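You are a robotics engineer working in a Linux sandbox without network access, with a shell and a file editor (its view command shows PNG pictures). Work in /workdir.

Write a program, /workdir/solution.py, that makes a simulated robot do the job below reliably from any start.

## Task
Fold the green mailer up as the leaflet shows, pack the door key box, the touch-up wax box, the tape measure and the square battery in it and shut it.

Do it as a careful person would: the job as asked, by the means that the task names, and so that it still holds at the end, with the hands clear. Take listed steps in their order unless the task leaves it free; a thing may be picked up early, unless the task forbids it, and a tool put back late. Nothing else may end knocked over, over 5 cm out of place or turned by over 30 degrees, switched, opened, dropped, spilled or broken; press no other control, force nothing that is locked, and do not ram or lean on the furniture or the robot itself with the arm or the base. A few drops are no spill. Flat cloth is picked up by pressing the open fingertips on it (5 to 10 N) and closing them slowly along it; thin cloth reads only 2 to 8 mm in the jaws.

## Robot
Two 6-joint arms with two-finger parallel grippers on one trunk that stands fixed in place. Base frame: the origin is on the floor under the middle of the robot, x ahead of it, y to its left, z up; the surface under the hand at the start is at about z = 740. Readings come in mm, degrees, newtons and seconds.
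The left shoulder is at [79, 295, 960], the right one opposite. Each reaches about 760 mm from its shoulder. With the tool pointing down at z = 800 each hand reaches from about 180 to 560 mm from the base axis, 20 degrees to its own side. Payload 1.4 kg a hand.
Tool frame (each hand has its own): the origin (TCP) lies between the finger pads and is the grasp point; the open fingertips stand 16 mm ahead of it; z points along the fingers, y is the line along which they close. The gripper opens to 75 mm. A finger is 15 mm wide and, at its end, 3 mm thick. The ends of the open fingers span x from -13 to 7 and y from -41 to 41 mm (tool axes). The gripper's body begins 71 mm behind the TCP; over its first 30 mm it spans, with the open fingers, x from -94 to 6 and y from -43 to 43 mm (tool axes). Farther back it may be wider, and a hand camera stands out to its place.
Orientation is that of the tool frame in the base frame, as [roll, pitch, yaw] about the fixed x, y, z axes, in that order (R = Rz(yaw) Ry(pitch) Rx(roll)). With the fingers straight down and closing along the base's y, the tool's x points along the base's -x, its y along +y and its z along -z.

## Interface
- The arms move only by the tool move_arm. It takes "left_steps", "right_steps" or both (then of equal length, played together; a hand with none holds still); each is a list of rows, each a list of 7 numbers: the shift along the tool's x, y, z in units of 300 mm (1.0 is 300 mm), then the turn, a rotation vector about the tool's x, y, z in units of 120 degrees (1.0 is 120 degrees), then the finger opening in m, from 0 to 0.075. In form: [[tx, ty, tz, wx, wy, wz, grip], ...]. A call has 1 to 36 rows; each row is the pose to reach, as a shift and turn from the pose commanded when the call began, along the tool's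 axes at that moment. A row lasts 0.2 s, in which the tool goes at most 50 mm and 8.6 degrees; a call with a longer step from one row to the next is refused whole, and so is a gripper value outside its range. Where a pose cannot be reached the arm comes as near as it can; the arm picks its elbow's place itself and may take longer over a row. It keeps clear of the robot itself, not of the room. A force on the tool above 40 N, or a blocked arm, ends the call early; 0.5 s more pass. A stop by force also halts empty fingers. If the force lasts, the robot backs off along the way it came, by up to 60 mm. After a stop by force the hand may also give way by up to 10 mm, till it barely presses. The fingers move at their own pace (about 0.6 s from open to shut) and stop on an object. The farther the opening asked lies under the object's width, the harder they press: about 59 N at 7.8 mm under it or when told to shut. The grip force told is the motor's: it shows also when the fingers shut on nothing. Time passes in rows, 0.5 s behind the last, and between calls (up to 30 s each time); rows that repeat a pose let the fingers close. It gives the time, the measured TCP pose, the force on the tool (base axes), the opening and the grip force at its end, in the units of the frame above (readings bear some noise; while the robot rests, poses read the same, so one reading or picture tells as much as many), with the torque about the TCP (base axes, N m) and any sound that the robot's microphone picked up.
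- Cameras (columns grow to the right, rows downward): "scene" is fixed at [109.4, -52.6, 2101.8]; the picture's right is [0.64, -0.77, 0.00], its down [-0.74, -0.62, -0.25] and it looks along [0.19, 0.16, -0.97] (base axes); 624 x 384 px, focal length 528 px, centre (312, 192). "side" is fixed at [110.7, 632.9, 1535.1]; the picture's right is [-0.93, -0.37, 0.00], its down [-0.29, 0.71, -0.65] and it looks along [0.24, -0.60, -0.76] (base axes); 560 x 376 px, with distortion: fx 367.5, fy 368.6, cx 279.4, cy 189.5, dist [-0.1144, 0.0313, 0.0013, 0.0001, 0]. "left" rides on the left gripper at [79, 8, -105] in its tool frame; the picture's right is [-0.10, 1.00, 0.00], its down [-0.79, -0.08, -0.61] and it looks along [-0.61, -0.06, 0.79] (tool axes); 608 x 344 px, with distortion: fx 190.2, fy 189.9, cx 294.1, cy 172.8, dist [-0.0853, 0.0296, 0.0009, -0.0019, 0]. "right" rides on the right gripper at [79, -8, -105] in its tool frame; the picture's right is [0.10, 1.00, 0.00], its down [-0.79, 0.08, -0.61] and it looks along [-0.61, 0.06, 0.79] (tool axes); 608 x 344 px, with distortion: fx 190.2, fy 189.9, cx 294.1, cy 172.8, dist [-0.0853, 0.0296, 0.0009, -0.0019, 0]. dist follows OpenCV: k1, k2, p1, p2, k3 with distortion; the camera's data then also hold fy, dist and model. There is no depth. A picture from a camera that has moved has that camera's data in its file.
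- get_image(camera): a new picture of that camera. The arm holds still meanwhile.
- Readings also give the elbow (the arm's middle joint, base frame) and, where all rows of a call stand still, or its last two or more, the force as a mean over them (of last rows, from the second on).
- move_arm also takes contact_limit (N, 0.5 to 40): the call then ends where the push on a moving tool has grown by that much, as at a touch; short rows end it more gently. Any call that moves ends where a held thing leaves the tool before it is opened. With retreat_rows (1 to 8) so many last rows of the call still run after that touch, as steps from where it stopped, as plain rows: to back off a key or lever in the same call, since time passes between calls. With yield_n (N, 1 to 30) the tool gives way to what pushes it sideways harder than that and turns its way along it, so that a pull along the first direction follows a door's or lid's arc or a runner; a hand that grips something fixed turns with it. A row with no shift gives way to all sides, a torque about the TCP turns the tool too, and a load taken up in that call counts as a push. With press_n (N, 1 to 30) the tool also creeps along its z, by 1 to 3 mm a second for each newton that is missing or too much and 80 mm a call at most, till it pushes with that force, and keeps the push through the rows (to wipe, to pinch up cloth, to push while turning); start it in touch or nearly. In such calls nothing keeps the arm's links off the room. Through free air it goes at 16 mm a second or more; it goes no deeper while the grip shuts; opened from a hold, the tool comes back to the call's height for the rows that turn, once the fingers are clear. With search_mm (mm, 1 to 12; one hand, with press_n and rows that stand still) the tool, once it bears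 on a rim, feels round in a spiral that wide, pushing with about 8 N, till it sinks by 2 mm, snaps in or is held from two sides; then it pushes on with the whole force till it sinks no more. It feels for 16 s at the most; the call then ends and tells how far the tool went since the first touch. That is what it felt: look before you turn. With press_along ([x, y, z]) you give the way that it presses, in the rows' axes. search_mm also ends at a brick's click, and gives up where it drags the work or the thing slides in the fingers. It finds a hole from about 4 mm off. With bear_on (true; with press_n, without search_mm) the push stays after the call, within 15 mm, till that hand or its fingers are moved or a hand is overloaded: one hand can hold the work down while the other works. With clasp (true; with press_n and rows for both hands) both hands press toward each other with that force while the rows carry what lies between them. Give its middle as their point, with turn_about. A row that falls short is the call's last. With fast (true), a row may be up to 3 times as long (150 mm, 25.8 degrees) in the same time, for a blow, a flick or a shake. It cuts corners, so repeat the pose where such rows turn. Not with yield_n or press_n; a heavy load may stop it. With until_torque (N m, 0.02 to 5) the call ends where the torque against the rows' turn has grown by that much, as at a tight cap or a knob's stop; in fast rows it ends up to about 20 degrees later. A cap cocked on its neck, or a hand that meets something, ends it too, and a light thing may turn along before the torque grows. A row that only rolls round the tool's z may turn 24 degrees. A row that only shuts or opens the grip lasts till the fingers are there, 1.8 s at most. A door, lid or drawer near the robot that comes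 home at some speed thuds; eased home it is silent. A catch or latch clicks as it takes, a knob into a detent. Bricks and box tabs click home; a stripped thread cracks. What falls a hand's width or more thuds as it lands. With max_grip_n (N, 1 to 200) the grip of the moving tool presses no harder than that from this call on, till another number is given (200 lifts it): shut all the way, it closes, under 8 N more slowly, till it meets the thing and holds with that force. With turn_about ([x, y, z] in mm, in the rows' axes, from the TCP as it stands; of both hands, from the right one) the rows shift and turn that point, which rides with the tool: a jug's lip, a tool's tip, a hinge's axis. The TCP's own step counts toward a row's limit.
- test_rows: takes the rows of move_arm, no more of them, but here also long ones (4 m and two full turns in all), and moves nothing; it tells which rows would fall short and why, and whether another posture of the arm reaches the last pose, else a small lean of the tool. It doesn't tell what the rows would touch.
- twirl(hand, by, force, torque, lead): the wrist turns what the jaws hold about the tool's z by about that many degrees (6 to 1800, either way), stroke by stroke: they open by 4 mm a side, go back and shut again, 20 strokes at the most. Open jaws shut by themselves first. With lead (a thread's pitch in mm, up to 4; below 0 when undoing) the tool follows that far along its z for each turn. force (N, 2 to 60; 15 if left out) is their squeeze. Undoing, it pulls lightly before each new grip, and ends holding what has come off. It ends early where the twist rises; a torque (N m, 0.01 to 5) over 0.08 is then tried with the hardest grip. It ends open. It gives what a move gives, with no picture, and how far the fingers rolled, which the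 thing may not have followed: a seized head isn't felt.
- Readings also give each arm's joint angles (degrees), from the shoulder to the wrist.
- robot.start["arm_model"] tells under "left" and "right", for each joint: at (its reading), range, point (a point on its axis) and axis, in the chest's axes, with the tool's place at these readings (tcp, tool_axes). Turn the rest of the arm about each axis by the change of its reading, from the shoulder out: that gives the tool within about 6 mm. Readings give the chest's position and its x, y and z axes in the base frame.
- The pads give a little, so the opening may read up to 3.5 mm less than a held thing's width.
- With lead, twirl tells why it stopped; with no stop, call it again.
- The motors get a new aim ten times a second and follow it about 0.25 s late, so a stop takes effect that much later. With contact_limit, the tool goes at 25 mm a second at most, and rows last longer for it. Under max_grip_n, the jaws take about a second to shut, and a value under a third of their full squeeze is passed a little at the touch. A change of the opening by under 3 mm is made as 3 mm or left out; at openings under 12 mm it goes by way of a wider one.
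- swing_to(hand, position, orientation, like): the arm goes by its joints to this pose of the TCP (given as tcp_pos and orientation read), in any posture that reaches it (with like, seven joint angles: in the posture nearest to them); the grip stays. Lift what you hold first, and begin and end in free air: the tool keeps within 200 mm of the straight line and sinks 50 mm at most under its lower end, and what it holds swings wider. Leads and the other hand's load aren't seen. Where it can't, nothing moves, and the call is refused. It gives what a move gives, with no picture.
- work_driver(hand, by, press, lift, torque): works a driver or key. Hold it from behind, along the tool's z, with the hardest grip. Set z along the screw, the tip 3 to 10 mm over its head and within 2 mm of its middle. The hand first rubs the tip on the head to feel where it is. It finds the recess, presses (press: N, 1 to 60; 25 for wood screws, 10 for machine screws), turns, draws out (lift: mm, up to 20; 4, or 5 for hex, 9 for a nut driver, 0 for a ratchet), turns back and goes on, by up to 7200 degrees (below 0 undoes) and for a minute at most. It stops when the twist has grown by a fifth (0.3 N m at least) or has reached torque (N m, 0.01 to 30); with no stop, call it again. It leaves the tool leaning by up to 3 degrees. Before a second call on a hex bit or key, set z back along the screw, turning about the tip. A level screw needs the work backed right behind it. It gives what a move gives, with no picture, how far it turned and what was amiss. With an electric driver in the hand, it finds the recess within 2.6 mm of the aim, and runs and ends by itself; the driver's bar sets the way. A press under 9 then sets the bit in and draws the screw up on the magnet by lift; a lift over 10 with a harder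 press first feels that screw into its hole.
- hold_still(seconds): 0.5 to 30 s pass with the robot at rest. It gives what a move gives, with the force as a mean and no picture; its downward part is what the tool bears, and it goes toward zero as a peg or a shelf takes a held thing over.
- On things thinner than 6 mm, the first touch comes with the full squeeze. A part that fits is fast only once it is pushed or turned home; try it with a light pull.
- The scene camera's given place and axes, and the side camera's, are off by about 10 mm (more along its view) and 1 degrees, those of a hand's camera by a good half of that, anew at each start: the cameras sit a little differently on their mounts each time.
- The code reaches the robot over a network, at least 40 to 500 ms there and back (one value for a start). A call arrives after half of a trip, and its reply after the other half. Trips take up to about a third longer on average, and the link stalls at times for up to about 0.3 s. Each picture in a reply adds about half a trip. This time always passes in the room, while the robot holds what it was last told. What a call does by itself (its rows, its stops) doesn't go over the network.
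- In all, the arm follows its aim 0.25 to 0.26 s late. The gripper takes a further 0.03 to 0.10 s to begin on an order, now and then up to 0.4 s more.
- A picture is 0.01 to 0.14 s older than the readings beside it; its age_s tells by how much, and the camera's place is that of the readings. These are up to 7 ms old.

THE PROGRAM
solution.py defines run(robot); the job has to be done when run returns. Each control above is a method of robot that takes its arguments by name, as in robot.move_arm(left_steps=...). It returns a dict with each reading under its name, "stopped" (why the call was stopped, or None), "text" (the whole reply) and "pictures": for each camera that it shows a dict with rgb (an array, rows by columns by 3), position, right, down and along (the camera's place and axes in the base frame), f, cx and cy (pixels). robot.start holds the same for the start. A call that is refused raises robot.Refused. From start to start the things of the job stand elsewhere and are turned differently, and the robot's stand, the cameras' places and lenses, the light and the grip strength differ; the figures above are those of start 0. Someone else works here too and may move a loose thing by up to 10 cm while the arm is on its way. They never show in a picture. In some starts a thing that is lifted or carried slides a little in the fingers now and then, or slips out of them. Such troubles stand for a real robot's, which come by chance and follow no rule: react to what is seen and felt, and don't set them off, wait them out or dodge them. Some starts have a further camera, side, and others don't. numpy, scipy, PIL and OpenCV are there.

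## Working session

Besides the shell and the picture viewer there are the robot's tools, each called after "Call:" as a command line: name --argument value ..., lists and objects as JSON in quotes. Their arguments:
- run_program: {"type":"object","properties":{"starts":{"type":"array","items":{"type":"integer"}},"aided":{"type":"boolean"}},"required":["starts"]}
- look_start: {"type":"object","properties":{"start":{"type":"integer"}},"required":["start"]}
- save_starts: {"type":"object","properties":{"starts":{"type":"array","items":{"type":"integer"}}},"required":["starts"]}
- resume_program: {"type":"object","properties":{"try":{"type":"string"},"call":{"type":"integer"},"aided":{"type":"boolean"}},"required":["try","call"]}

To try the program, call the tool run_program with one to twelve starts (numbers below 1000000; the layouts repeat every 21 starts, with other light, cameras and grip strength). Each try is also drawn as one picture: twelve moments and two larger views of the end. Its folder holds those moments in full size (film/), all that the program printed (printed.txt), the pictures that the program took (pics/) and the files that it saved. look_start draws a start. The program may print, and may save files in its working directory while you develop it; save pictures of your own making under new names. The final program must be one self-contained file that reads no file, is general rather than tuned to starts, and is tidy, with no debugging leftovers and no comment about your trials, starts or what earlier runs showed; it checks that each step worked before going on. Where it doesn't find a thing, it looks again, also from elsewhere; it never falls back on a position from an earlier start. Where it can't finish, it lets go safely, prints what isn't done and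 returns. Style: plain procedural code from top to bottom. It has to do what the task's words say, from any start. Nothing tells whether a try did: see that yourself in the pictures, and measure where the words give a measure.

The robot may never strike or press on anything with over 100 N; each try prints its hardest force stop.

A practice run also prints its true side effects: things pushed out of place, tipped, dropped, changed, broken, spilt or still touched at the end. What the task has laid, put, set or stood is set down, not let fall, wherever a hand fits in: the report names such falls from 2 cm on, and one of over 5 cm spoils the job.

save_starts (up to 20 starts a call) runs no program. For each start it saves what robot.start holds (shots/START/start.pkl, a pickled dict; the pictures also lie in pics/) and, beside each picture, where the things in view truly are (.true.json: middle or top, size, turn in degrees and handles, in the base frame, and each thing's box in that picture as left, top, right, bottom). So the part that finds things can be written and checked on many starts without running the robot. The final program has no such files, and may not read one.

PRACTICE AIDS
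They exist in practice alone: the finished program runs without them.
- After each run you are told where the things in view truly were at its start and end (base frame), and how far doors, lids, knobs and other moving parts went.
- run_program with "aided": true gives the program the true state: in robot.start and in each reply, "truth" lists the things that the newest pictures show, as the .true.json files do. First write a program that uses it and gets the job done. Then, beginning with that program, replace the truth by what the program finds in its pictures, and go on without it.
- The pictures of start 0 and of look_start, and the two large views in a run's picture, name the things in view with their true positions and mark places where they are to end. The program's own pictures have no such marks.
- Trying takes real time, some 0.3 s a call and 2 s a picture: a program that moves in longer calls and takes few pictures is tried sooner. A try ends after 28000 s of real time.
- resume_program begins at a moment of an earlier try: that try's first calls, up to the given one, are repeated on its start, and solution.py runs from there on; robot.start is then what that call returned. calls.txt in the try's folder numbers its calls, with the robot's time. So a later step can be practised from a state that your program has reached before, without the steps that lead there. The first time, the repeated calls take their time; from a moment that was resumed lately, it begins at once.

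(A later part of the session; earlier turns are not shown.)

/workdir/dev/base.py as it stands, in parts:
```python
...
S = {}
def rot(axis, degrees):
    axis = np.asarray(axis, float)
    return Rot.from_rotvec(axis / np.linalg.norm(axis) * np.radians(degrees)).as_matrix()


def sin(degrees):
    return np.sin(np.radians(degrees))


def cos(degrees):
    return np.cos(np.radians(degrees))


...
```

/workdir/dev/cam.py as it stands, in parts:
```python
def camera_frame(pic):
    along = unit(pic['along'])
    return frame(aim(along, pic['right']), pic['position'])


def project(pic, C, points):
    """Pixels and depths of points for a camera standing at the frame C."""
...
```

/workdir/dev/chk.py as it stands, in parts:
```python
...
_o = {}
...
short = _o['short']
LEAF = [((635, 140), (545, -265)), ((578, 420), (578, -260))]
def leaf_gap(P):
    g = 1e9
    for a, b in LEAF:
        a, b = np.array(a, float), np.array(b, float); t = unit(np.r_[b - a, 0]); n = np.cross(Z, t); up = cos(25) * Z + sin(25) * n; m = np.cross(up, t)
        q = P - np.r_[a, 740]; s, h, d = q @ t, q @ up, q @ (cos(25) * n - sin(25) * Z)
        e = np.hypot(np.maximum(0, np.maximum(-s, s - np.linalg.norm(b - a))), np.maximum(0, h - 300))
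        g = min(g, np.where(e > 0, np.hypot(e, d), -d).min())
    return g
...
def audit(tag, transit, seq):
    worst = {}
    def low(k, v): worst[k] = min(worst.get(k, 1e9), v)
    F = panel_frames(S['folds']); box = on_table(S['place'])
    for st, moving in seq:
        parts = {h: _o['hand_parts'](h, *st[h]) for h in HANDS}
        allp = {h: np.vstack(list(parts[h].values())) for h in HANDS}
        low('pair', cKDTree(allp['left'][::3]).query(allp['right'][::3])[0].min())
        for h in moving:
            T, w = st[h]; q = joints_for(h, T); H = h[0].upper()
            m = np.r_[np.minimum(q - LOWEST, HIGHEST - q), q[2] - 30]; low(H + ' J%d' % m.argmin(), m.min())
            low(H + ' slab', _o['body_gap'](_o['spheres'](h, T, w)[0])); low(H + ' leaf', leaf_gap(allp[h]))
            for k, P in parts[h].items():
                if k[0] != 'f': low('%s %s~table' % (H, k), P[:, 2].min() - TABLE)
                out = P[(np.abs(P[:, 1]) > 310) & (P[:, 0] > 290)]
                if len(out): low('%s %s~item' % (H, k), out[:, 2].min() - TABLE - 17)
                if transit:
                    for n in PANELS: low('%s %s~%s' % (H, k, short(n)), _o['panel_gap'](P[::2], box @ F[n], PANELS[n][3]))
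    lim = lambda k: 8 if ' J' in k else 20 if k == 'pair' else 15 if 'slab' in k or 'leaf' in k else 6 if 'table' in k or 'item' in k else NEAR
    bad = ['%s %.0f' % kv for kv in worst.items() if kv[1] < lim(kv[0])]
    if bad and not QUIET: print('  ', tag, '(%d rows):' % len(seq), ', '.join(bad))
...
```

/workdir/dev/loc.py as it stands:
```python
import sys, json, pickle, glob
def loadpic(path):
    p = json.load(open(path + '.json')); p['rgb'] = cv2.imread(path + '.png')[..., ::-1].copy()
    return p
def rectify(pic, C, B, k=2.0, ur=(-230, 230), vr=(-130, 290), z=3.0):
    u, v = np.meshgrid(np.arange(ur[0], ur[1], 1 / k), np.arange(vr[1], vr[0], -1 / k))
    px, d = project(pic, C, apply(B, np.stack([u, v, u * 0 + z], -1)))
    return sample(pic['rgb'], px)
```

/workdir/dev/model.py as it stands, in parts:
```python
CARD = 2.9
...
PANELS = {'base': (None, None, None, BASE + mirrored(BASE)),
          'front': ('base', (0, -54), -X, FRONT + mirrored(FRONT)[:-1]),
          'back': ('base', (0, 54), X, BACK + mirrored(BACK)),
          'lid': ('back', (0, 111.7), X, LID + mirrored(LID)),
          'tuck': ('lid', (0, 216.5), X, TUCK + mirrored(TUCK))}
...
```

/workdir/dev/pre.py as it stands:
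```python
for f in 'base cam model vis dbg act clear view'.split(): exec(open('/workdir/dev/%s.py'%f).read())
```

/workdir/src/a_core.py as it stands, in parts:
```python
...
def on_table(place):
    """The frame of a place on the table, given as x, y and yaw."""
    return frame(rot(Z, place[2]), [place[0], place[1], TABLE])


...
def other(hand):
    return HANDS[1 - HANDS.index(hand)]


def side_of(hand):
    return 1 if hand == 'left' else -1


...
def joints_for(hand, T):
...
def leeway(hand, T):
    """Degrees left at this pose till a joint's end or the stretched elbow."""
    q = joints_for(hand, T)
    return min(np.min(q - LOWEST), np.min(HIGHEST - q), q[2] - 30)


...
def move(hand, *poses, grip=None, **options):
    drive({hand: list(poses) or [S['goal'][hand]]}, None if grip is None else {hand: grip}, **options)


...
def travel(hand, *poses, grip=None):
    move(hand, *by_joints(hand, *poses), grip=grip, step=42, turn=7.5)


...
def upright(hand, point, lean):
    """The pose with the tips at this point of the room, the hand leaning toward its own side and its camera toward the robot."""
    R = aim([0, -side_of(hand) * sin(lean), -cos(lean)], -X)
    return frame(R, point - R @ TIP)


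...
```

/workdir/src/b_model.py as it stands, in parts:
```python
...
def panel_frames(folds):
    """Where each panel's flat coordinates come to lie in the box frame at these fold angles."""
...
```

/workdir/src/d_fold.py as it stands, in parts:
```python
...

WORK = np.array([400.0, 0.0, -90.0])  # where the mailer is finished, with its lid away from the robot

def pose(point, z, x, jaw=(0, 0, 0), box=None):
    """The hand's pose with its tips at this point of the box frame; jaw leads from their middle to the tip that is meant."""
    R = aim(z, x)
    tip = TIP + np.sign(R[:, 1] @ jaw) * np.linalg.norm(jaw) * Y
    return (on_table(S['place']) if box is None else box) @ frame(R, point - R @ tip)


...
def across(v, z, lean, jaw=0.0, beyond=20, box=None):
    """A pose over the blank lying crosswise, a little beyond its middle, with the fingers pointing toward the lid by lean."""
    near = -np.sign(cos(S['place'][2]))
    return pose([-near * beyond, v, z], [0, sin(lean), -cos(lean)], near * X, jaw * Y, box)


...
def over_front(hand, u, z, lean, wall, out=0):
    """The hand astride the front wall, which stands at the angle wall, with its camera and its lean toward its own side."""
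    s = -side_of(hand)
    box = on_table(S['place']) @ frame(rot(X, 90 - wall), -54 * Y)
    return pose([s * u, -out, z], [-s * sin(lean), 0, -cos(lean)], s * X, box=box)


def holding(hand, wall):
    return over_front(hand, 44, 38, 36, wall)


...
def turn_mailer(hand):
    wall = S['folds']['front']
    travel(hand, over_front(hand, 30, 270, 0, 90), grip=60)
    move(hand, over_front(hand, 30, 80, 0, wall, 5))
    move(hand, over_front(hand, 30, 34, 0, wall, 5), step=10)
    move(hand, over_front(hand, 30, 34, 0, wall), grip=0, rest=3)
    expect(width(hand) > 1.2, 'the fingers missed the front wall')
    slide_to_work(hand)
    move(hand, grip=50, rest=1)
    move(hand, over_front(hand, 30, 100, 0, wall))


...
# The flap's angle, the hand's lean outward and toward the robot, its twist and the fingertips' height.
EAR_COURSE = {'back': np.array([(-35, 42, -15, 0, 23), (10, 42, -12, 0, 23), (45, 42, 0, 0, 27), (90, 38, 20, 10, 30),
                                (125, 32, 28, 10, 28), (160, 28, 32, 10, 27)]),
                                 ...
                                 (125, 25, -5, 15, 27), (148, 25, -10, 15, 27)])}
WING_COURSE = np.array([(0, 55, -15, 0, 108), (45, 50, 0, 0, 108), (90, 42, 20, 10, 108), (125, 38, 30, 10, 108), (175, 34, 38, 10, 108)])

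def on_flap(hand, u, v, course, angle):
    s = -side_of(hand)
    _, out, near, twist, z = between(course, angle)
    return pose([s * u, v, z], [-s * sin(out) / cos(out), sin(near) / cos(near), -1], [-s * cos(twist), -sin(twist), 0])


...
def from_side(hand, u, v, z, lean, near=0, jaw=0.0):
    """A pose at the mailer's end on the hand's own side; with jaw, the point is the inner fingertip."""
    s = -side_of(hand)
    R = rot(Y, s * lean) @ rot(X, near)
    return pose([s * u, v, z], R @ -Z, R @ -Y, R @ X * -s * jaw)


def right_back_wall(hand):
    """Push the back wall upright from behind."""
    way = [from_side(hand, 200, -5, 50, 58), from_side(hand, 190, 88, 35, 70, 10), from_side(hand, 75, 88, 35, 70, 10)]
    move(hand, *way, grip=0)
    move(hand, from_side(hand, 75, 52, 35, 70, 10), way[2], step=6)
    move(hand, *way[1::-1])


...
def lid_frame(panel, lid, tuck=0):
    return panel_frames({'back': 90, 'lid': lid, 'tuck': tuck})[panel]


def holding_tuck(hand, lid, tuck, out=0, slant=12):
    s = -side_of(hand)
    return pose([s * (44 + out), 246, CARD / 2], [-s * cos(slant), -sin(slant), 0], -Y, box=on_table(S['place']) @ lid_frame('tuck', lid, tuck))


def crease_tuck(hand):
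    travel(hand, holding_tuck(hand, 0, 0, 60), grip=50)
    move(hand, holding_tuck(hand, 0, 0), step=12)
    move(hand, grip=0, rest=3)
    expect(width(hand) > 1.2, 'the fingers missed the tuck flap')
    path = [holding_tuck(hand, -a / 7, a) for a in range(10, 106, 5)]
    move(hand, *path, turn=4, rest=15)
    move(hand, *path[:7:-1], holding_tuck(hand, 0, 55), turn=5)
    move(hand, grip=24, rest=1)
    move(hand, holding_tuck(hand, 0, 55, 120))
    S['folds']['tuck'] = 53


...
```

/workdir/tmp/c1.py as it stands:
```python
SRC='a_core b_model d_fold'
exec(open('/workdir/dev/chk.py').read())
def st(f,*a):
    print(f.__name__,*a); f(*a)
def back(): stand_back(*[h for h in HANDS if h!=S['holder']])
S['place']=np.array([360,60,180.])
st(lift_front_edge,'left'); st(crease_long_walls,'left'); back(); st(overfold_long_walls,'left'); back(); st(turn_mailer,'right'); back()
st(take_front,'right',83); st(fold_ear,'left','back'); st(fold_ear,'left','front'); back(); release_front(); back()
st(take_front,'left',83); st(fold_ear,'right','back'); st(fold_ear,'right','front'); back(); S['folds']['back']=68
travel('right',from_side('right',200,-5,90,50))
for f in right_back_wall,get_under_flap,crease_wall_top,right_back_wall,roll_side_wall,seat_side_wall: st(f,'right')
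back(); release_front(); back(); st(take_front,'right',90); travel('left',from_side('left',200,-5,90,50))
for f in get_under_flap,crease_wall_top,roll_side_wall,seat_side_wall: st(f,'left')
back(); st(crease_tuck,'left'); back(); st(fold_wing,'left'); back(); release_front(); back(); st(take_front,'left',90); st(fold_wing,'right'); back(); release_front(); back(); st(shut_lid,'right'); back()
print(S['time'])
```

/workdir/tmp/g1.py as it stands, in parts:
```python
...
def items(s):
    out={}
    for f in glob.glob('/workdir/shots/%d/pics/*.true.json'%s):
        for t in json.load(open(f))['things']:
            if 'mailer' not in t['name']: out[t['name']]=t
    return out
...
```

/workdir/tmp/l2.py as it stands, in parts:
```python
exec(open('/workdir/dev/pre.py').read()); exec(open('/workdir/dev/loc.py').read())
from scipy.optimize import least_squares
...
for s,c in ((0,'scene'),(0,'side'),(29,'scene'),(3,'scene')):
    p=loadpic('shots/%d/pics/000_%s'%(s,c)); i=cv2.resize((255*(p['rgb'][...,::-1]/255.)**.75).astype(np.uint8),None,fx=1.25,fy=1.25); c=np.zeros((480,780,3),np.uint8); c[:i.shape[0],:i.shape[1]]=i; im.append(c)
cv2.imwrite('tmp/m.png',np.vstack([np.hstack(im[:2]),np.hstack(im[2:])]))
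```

View /workdir/tmp/m.png

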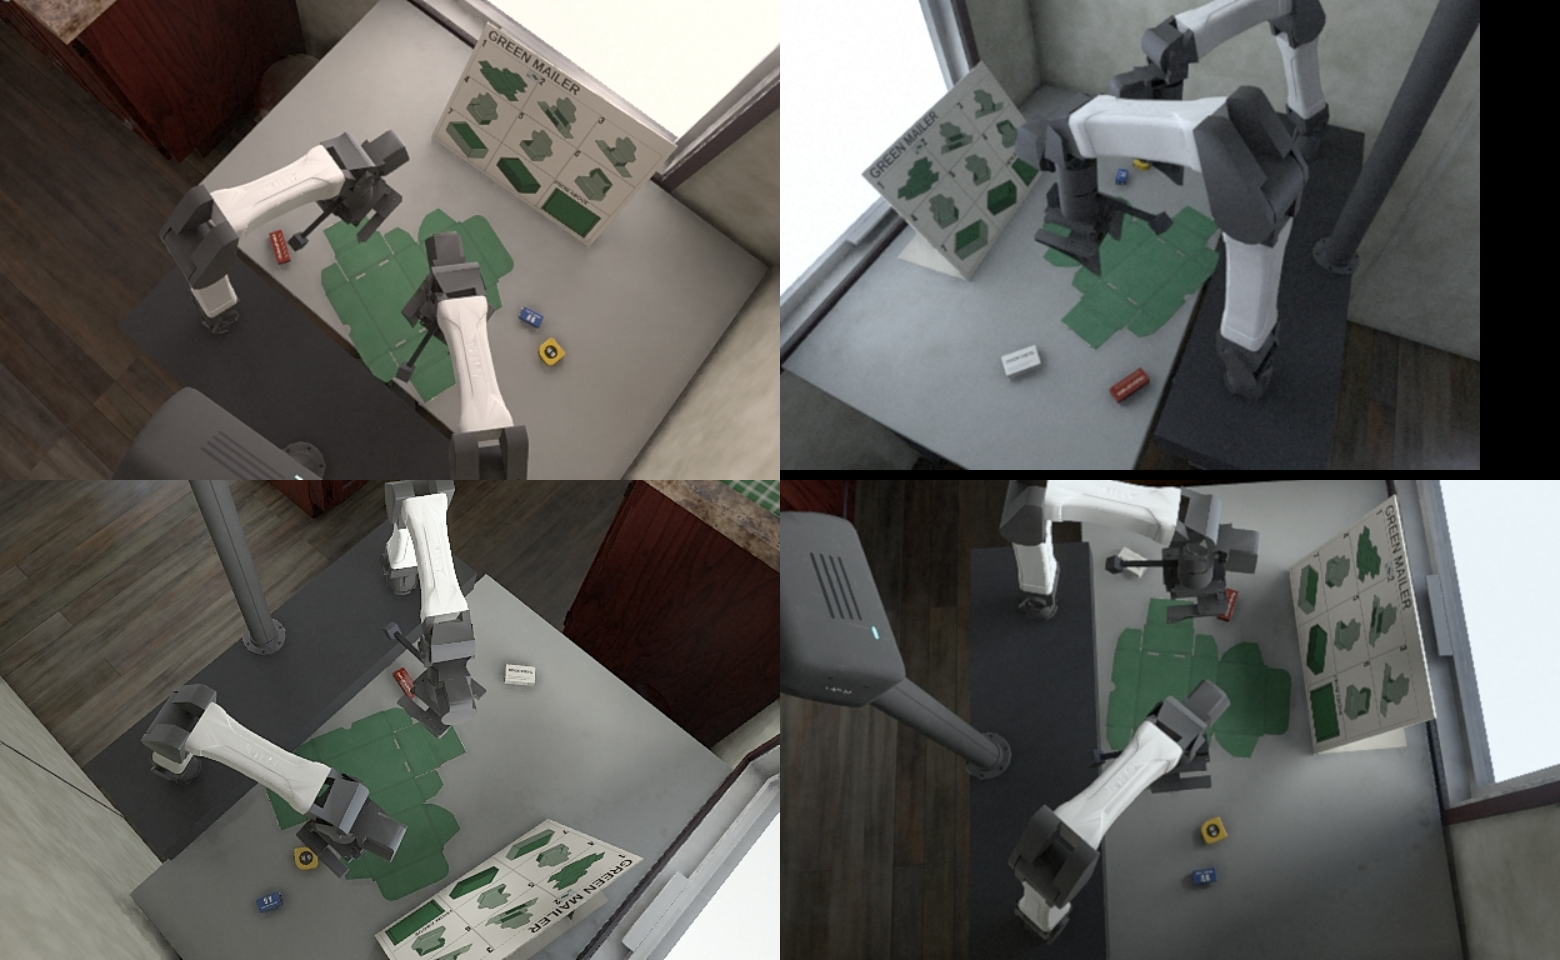

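```bash
cd /workdir; cat > tmp/l3.py <<'E'
exec(open('/workdir/dev/pre.py').read()); exec(open('/workdir/dev/loc.py').read())
from scipy.optimize import least_squares
obs=[(0,'scene',(0,0),{'TL':(486,22),'TR':(677,139),'BR':(588,244),'BL':(432,136)}),(0,'side',(780,0),{'TL':(982,63),'TLx':None,'BL':(968,279)}),
(29,'scene',(0,480),{'TL':(643,859),'BL':(553,820),'BR':(375,936)}),(3,'scene',(780,480),{'TL':(1396,493),'TR':(1435,718),'BR':(1314,752),'BL':(1288,574)})]
obs[1]=(0,'side',(780,0),{'TL':(862,174),'TR':(982,63),'BL':(968,279)})
ids=[0,29,3]
def corner(x,s,k):
    W,H,L=x[:3]; cx,cy,yaw=x[3+3*ids.index(s):][:3]
    return np.array([cx,cy,740])+rot(Z,yaw)@np.array([H*sin(L)*(k[0]=='T'),W/2*(1 if k[1]=='L' else -1),H*cos(L)*(k[0]=='T')])
def res(x):
    r=[]
    for s,c,o,d in obs:
        p=loadpic('shots/%d/pics/000_%s'%(s,c))
        for k,v in d.items(): r+=list(project(p,camera_frame(p),corner(x,s,k))[0]-(np.array(v)-o)/1.25)
    return r
f=least_squares(res,[420,280,25,610,0,1,590,-60,-12,600,200,1]); print(f.x, np.abs(f.fun).max())
E
python3 tmp/l3.py
```

```text
[414.2 305.   28.6 633.   45.9   3.3 596.3 -56.2 -13.7 598.6 202.1   0.9] 4.049602656957802
```

```bash
cd /workdir; python3 - <<'E'
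p='/workdir/dev/chk.py'; s=open(p).read()
s=s.replace("(635, 140), (545, -265)","(646, 148), (546, -260)").replace("cos(25)","cos(28)").replace("sin(25)","sin(28)")
s=s.replace("low(H + ' leaf', leaf_gap(allp[h]))","[low('%s %s~leaf' % (H, k), leaf_gap(P)) for k, P in parts[h].items()]")
s+='''
def one(tag, h, T, w=0, panels=True):
    print(tag, joints_for(h, T)); audit('     ', panels, [({h: (T, w), other(h): (S['goal'][other(h)], S['grip'][other(h)])}, [h])])
'''
open(p,'w').write(s)
E
cat > tmp/c2.py <<'E'
SRC='a_core b_model d_fold'
exec(open('/workdir/dev/chk.py').read())
S['folds'].update(front=84,back=80)
S['goal']['left']=upright('left',[340,380,900],0)
for y in (30,50):
  S['place']=np.array([360,y,180.])
  for lean in (0,15,30):
    one('turn y%d lean%d'%(y,lean),'right',over_front('right',30,34,lean,84),30)
S['place']=np.array([360,40,180.])
for v,z,l in ((100,240,-25),(20,240,-25),(-30,200,-20)): one('over','right',across(v,z,l),60)
for x in (385,400):
  S['place']=np.array([x,0,-90.]); S['goal']['left']=holding('left',83); S['grip']['left']=3
  for back in (72,84):
   S['folds']['back']=back
   for a,out,near,tw in ((-35,42,-15,0),(-35,42,0,0),(-35,42,5,20),(-20,42,5,30),(10,42,5,20)):
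    one('x%d back%d ear %s'%(x,back,(a,out,near,tw)),'right',on_flap('right',85+36*cos(a)+6*sin(a),58-36*sin(a)+6*cos(a),np.array([(0,out,near,tw,23)]),a))
E
python3 tmp/c2.py
```

```text
turn y30 lean0 [52.1 70.9 37.4 76.4 93.7 52.3]
         (1 rows): R J6 7
turn y30 lean15 [ 56.6  56.9  63.5  56.2 105.8  55.4]
turn y30 lean30 [ 61.6  49.4  79.6  40.6 118.9  57.3]
         (1 rows): R slab 9
turn y50 lean0 [53.5 82.7 13.8 88.4 93.6 53.6]
         (1 rows): R J6 -16
turn y50 lean15 [ 57.9  62.   53.5  61.3 105.8  56.7]
turn y50 lean30 [ 62.7  53.6  71.7  44.9 119.1  58.5]
         (1 rows): R slab 9
over [24.1 26.  73.6 69.6 67.3 26.3]
over [33.7 35.2 59.7 70.6 69.4 36.3]
over [40.1 46.9 47.5 72.3 74.8 41.9]
x385 back72 ear (-35, 42, -15, 0) [ 4.8 60.6 80.2 50.1 47.9 96.2]
         (1 rows): R w15~leaf -7
x385 back72 ear (-35, 42, 0, 0) [ 4.8 52.4 97.3 25.9 48.2 96.5]
x385 back72 ear (-35, 42, 5, 20) [ 5.2 52.4 96.1 21.9 48.8 71.5]
         (1 rows): R f+~RBE 9, R f-~RBE 9
x385 back72 ear (-20, 42, 5, 30) [ 4.9 51.8 96.2 22.7 48.7 60. ]
         (1 rows): R f+~RBE 2, R f-~RBE 2
x385 back72 ear (10, 42, 5, 20) [  4.   48.6 104.3  18.5  48.6  70. ]
         (1 rows): R f+~RBE 0, R f-~RBE 0
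x385 back84 ear (-35, 42, -15, 0) [ 4.8 60.6 80.2 50.1 47.9 96.2]
         (1 rows): R w15~leaf -7
x385 back84 ear (-35, 42, 0, 0) [ 4.8 52.4 97.3 25.9 48.2 96.5]
x385 back84 ear (-35, 42, 5, 20) [ 5.2 52.4 96.1 21.9 48.8 71.5]
x385 back84 ear (-20, 42, 5, 30) [ 4.9 51.8 96.2 22.7 48.7 60. ]
         (1 rows): R f+~RBE 11, R f-~RBE 11
x385 back84 ear (10, 42, 5, 20) [  4.   48.6 104.3  18.5  48.6  70. ]
         (1 rows): R f+~RBE 0, R f-~RBE 0
x400 back72 ear (-35, 42, -15, 0) [ 4.6 63.6 73.8 53.6 47.9 96. ]
         (1 rows): R w15~leaf -20
x400 back72 ear (-35, 42, 0, 0) [ 4.7 54.8 92.2 28.9 48.2 96.2]
         (1 rows): R w15~leaf 12
x400 back72 ear (-35, 42, 5, 20) [ 5.  54.9 90.8 24.9 48.7 71.3]
         (1 rows): R w15~leaf 10, R f+~RBE 9, R f-~RBE 9
x400 back72 ear (-20, 42, 5, 30) [ 4.7 54.3 90.9 25.6 48.7 59.8]
         (1 rows): R w15~leaf 12, R f+~RBE 2, R f-~RBE 2
x400 back72 ear (10, 42, 5, 20) [ 3.9 50.8 99.5 21.3 48.6 69.8]
         (1 rows): R f+~RBE 0, R f-~RBE 0
x400 back84 ear (-35, 42, -15, 0) [ 4.6 63.6 73.8 53.6 47.9 96. ]
         (1 rows): R w15~leaf -20
x400 back84 ear (-35, 42, 0, 0) [ 4.7 54.8 92.2 28.9 48.2 96.2]
         (1 rows): R w15~leaf 12
x400 back84 ear (-35, 42, 5, 20) [ 5.  54.9 90.8 24.9 48.7 71.3]
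         (1 rows): R w15~leaf 10
x400 back84 ear (-20, 42, 5, 30) [ 4.7 54.3 90.9 25.6 48.7 59.8]
         (1 rows): R w15~leaf 12, R f+~RBE 11, R f-~RBE 11
x400 back84 ear (10, 42, 5, 20) [ 3.9 50.8 99.5 21.3 48.6 69.8]
         (1 rows): R f+~RBE 0, R f-~RBE 0
```

```bash
cd /workdir; cat > tmp/c3.py <<'E'
SRC='a_core b_model d_fold'
exec(open('/workdir/dev/chk.py').read())
S['place']=np.array([395,0,-90.]); S['goal']['right']=holding('right',90); S['grip']['right']=3
S['folds'].update({n:90 for n in FOLDS}); S['folds'].update({'lid':0,'tuck':0,'left wing':0,'right wing':0})
def ht(lid,tuck,out,slant,cam,u=44,v=246):
    s=-1
    return pose([s*(u+out*cos(slant)),v+out*sin(slant),CARD/2],[-s*cos(slant),-sin(slant),0],cam*Y,box=on_table(S['place'])@lid_frame('tuck',lid,tuck))
for cam in (-1,):
  for slant in (12,25,35,50):
    for lid,tuck,out in ((0,0,55),(0,0,0),(-7,50,0),(-12,85,0),(-15,105,0),(0,55,70)):
        S['folds'].update(lid=lid,tuck=tuck)
        T=ht(lid,tuck,out,slant,cam); q=joints_for('left',T)
        P=_o['hand_parts']('left',T,50 if out else 3); F=panel_frames(S['folds'])
        g=min((_o['panel_gap'](p,on_table(S['place'])@F[n],PANELS[n][3]),k,n) for k,p in P.items() for n in PANELS if k[0]!='f' or n!='tuck')
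        print(cam,slant,(lid,tuck,out),q.round(),'m%.0f'%leeway('left',T),'%.0f %s %s'%g,'leaf %.0f'%leaf_gap(np.vstack(list(P.values()))))
E
python3 tmp/c3.py
```

```text
-1 12 (0, 0, 55) [  5.  25. 103.  28.  13. -66.] m11 48 f- lid leaf 161
-1 12 (0, 0, 0) [ 13.  25. 111.  -2.  18. -42.] m16 24 f+ lid leaf 156
-1 12 (-7, 50, 0) [ 15.  20. 135. -44.  25. -63.] m23 23 f- lid leaf 132
-1 12 (-12, 85, 0) [ 16.  33. 142. -78.  28. -80.] m10 22 f- lid leaf 124
-1 12 (-15, 105, 0) [ 16.  44. 141. -95.  28. -90.] m-7 20 f- lid leaf 118
-1 12 (0, 55, 70) [  4.  13. 147. -43.  16. -81.] m14 49 f- left wing leaf 159
-1 25 (0, 0, 55) [  9.  23.  94.  44.  27. -69.] m25 56 f- lid leaf 181
-1 25 (0, 0, 0) [ 16.  25.  99.  26.  29. -56.] m27 24 f+ lid leaf 171
-1 25 (-7, 50, 0) [ 20.  12. 136. -29.  42. -67.] m39 23 f- lid leaf 162
-1 25 (-12, 85, 0) [ 23.  27. 148. -75.  47. -81.] m13 23 f- lid leaf 155
-1 25 (-15, 105, 0) [  23.   43.  147. -100.   48.  -90.] m-12 21 f- lid leaf 146
-1 25 (0, 55, 70) [ 11.  -2. 153. -37.  35. -79.] m22 63 f- left wing leaf 205
-1 35 (0, 0, 55) [ 13.  24.  86.  53.  37. -68.] m35 63 f- lid leaf 192
-1 35 (0, 0, 0) [ 19.  26.  91.  38.  39. -59.] m37 25 f+ lid leaf 183
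-1 35 (-7, 50, 0) [ 25.   7. 135. -21.  55. -68.] m40 23 f- lid leaf 186
-1 35 (-12, 85, 0) [ 29.  23. 151. -73.  63. -81.] m15 23 f- lid leaf 180
-1 35 (-15, 105, 0) [  29.   43.  149. -102.   64.  -90.] m-14 21 f- lid leaf 169
-1 35 (0, 55, 70) [ 20. -11. 155. -30.  52. -76.] m20 73 f- left wing leaf 241
-1 50 (0, 0, 55) [ 20.  27.  72.  65.  53. -65.] m23 72 f- lid leaf 198
-1 50 (0, 0, 0) [ 24.  30.  78.  53.  54. -59.] m35 26 f+ lid leaf 196
-1 50 (-7, 50, 0) [ 33.   6. 130. -10.  75. -66.] m45 25 f- lid leaf 202
-1 50 (-12, 85, 0) [ 38.  20. 150. -68.  87. -80.] m20 24 f- lid leaf 195
-1 50 (-15, 105, 0) [  39.   43.  149. -102.   89.  -90.] m-14 22 f- lid leaf 186
-1 50 (0, 55, 70) [ 35. -17. 152. -19.  81. -70.] m23 83 f- lid leaf 266
```

```bash
cd /workdir; sed -i 's/for cam in (-1,):/for cam in (1,):/; s/for slant in (12,25,35,50):/for slant in (25,35,50,65):/; s/(-15,105,0),/(-15,105,0),(-15,120,0),/' tmp/c3.py; python3 tmp/c3.py
```

```text
1 25 (0, 0, 55) [  3.  32. 101.  40.  25.  98.] m20 57 f+ lid leaf 130
1 25 (0, 0, 0) [ 11.  33. 106.  19.  27. 114.] m4 13 f+ left wing leaf 134
1 25 (-7, 50, 0) [ 12.  29. 127. -32.  34. 105.] m13 10 f+ left wing leaf 145
1 25 (-12, 85, 0) [ 12.  38. 132. -68.  37.  96.] m20 9 f+ left wing leaf 141
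1 25 (-15, 105, 0) [ 12.  47. 130. -87.  37.  90.] m1 7 f+ left wing leaf 126
1 25 (-15, 120, 0) [  12.   54.  127. -101.   36.   85.] m-13 1 f+ left wing leaf 120
1 25 (0, 55, 70) [  2.  20. 140. -37.  27.  92.] m25 61 f+ left wing leaf 192
1 35 (0, 0, 55) [ 5. 28. 96. 48. 35. 99.] m19 63 f+ lid leaf 149
1 35 (0, 0, 0) [ 12.  30. 101.  32.  37. 110.] m8 23 f+ lid leaf 143
1 35 (-7, 50, 0) [ 14.  22. 130. -26.  45. 104.] m14 21 f+ lid leaf 165
1 35 (-12, 85, 0) [ 14.  33. 139. -69.  49.  96.] m19 16 f+ left wing leaf 162
1 35 (-15, 105, 0) [ 14.  45. 137. -92.  49.  90.] m-4 12 f+ left wing leaf 144
1 35 (-15, 120, 0) [  14.   55.  133. -109.   49.   85.] m-21 8 f+ left wing leaf 135
1 35 (0, 55, 70) [  5.   9. 147. -35.  39.  95.] m23 74 f+ lid leaf 220
1 50 (0, 0, 55) [ 10.  26.  87.  59.  51. 103.] m15 73 f+ lid leaf 176
1 50 (0, 0, 0) [ 15.  29.  93.  46.  52. 109.] m9 26 f+ lid leaf 161
1 50 (-7, 50, 0) [ 19.  13. 132. -17.  64. 105.] m13 25 f+ lid leaf 196
1 50 (-12, 85, 0) [ 21.  27. 147. -70.  70.  96.] m18 25 f+ lid leaf 190
1 50 (-15, 105, 0) [ 21.  43. 145. -99.  71.  90.] m-11 23 f+ lid leaf 174
1 50 (-15, 120, 0) [  20.   58.  139. -119.   70.   84.] m-31 19 f+ lid leaf 160
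1 50 (0, 55, 70) [ 15.  -6. 153. -27.  62.  99.] m19 84 f+ lid leaf 262
1 65 (0, 0, 55) [ 16.  28.  74.  70.  66. 108.] m10 81 f+ lid leaf 198
1 65 (0, 0, 0) [ 20.  30.  82.  59.  67. 111.] m7 27 f+ lid leaf 176
1 65 (-7, 50, 0) [ 26.   7. 131.  -6.  84. 109.] m9 26 f+ lid leaf 204
1 65 (-12, 85, 0) [ 29.  21. 150. -66.  93.  98.] m20 26 f+ lid leaf 197
1 65 (-15, 105, 0) [  30.   43.  149. -103.   95.   90.] m-15 24 f+ lid leaf 187
1 65 (-15, 120, 0) [  29.   61.  141. -126.   93.   83.] m-38 20 f+ lid leaf 182
1 65 (0, 55, 70) [ 29. -16. 152. -15.  90. 106.] m12 93 f+ lid leaf 278
```

```bash
cd /workdir/src; python3 - <<'E'
p='d_fold.py'; s=open(p).read()
s=s.replace("WORK = np.array([400.0,","WORK = np.array([395.0,")
s=s.replace("(-35, 42, -15, 0, 23), (10, 42, -12, 0, 23), (45, 42, 0, 0, 27)","(-35, 42, 0, 0, 23), (10, 42, 0, 0, 23), (45, 42, 4, 0, 27)")
s=s.replace("(0, 55, -15, 0, 108), (45, 50, 0, 0, 108)","(0, 55, -10, 0, 108), (45, 50, 2, 0, 108)")
s=s.replace("""    travel(hand, over_front(hand, 30, 270, 0, 90), grip=60)
    move(hand, over_front(hand, 30, 80, 0, wall, 5))
    move(hand, over_front(hand, 30, 34, 0, wall, 5), step=10)
    move(hand, over_front(hand, 30, 34, 0, wall), grip=0, rest=3)
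""","""    travel(hand, across(100, 250, -25), across(0, 245, -25), across(-45, 170, -12, beyond=-10), grip=60)
    move(hand, over_front(hand, 30, 80, 15, wall, 5))
    move(hand, over_front(hand, 30, 34, 15, wall, 5), step=10)
    move(hand, over_front(hand, 30, 34, 15, wall), grip=0, rest=3)
""").replace("move(hand, over_front(hand, 30, 100, 0, wall))","move(hand, over_front(hand, 30, 100, 15, wall))")
s=s.replace("""def holding_tuck(hand, lid, tuck, out=0, slant=12):
    s = -side_of(hand)
    return pose([s * (44 + out), 246, CARD / 2], [-s * cos(slant), -sin(slant), 0], -Y, box=on_table(S['place']) @ lid_frame('tuck', lid, tuck))
""","""def holding_tuck(hand, lid, tuck, out=0):
    along = np.array([side_of(hand) * cos(25), -sin(25), 0])
    return pose([-side_of(hand) * 44, 246, CARD / 2] - out * along, along, -Y, box=on_table(S['place']) @ lid_frame('tuck', lid, tuck))
""")
s=s.replace("holding_tuck(hand, -a / 7, a) for a in range(10, 106, 5)","holding_tuck(hand, -a / 5, a) for a in range(10, 101, 5)").replace("holding_tuck(hand, 0, 55, 120)","holding_tuck(hand, 0, 52, 70)").replace("holding_tuck(hand, 0, 55), turn","holding_tuck(hand, 0, 52), turn").replace("S['folds']['tuck'] = 53","S['folds']['tuck'] = 50")
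s=s.replace("from_side(hand, 190, 88, 35, 70, 10), from_side(hand, 75, 88, 35, 70, 10)]","from_side(hand, 190, 84, 35, 70, 14), from_side(hand, 75, 86, 35, 70, 12)]")
open(p,'w').write(s)
E
sed -i 's/\[360,60,180.\]/[360,40,180.]/' ../tmp/c1.py; cd ..; python3 tmp/c1.py | grep -v "^[a-z]" | sort -u
```

```text
   crease_tuck:311 (17 rows): L J3 3
   crease_tuck:312 (8 rows): L J3 3
   crease_wall_top:260 (17 rows): L body~table 1
   crease_wall_top:260 (17 rows): R body~table 1
   right_back_wall:241 (6 rows): R body~leaf 12
   right_back_wall:241 (7 rows): R body~leaf 8
   right_back_wall:243 (5 rows): R body~leaf 8
   seat_side_wall:281 (2 rows): pair 19
   seat_side_wall:281 (2 rows): pair 20
   seat_side_wall:281 (2 rows): pair 7
   seat_side_wall:281 (2 rows): pair 8
   seat_side_wall:282 (4 rows): pair 12
   seat_side_wall:282 (4 rows): pair 13
   seat_side_wall:282 (4 rows): pair 14
   slide_to_work:144 (16 rows): pair 7
   turn_mailer:151 (3 rows): pair 4
   turn_mailer:152 (3 rows): pair 3
   turn_mailer:153 (1 rows): pair 10
658.2000000000004
```

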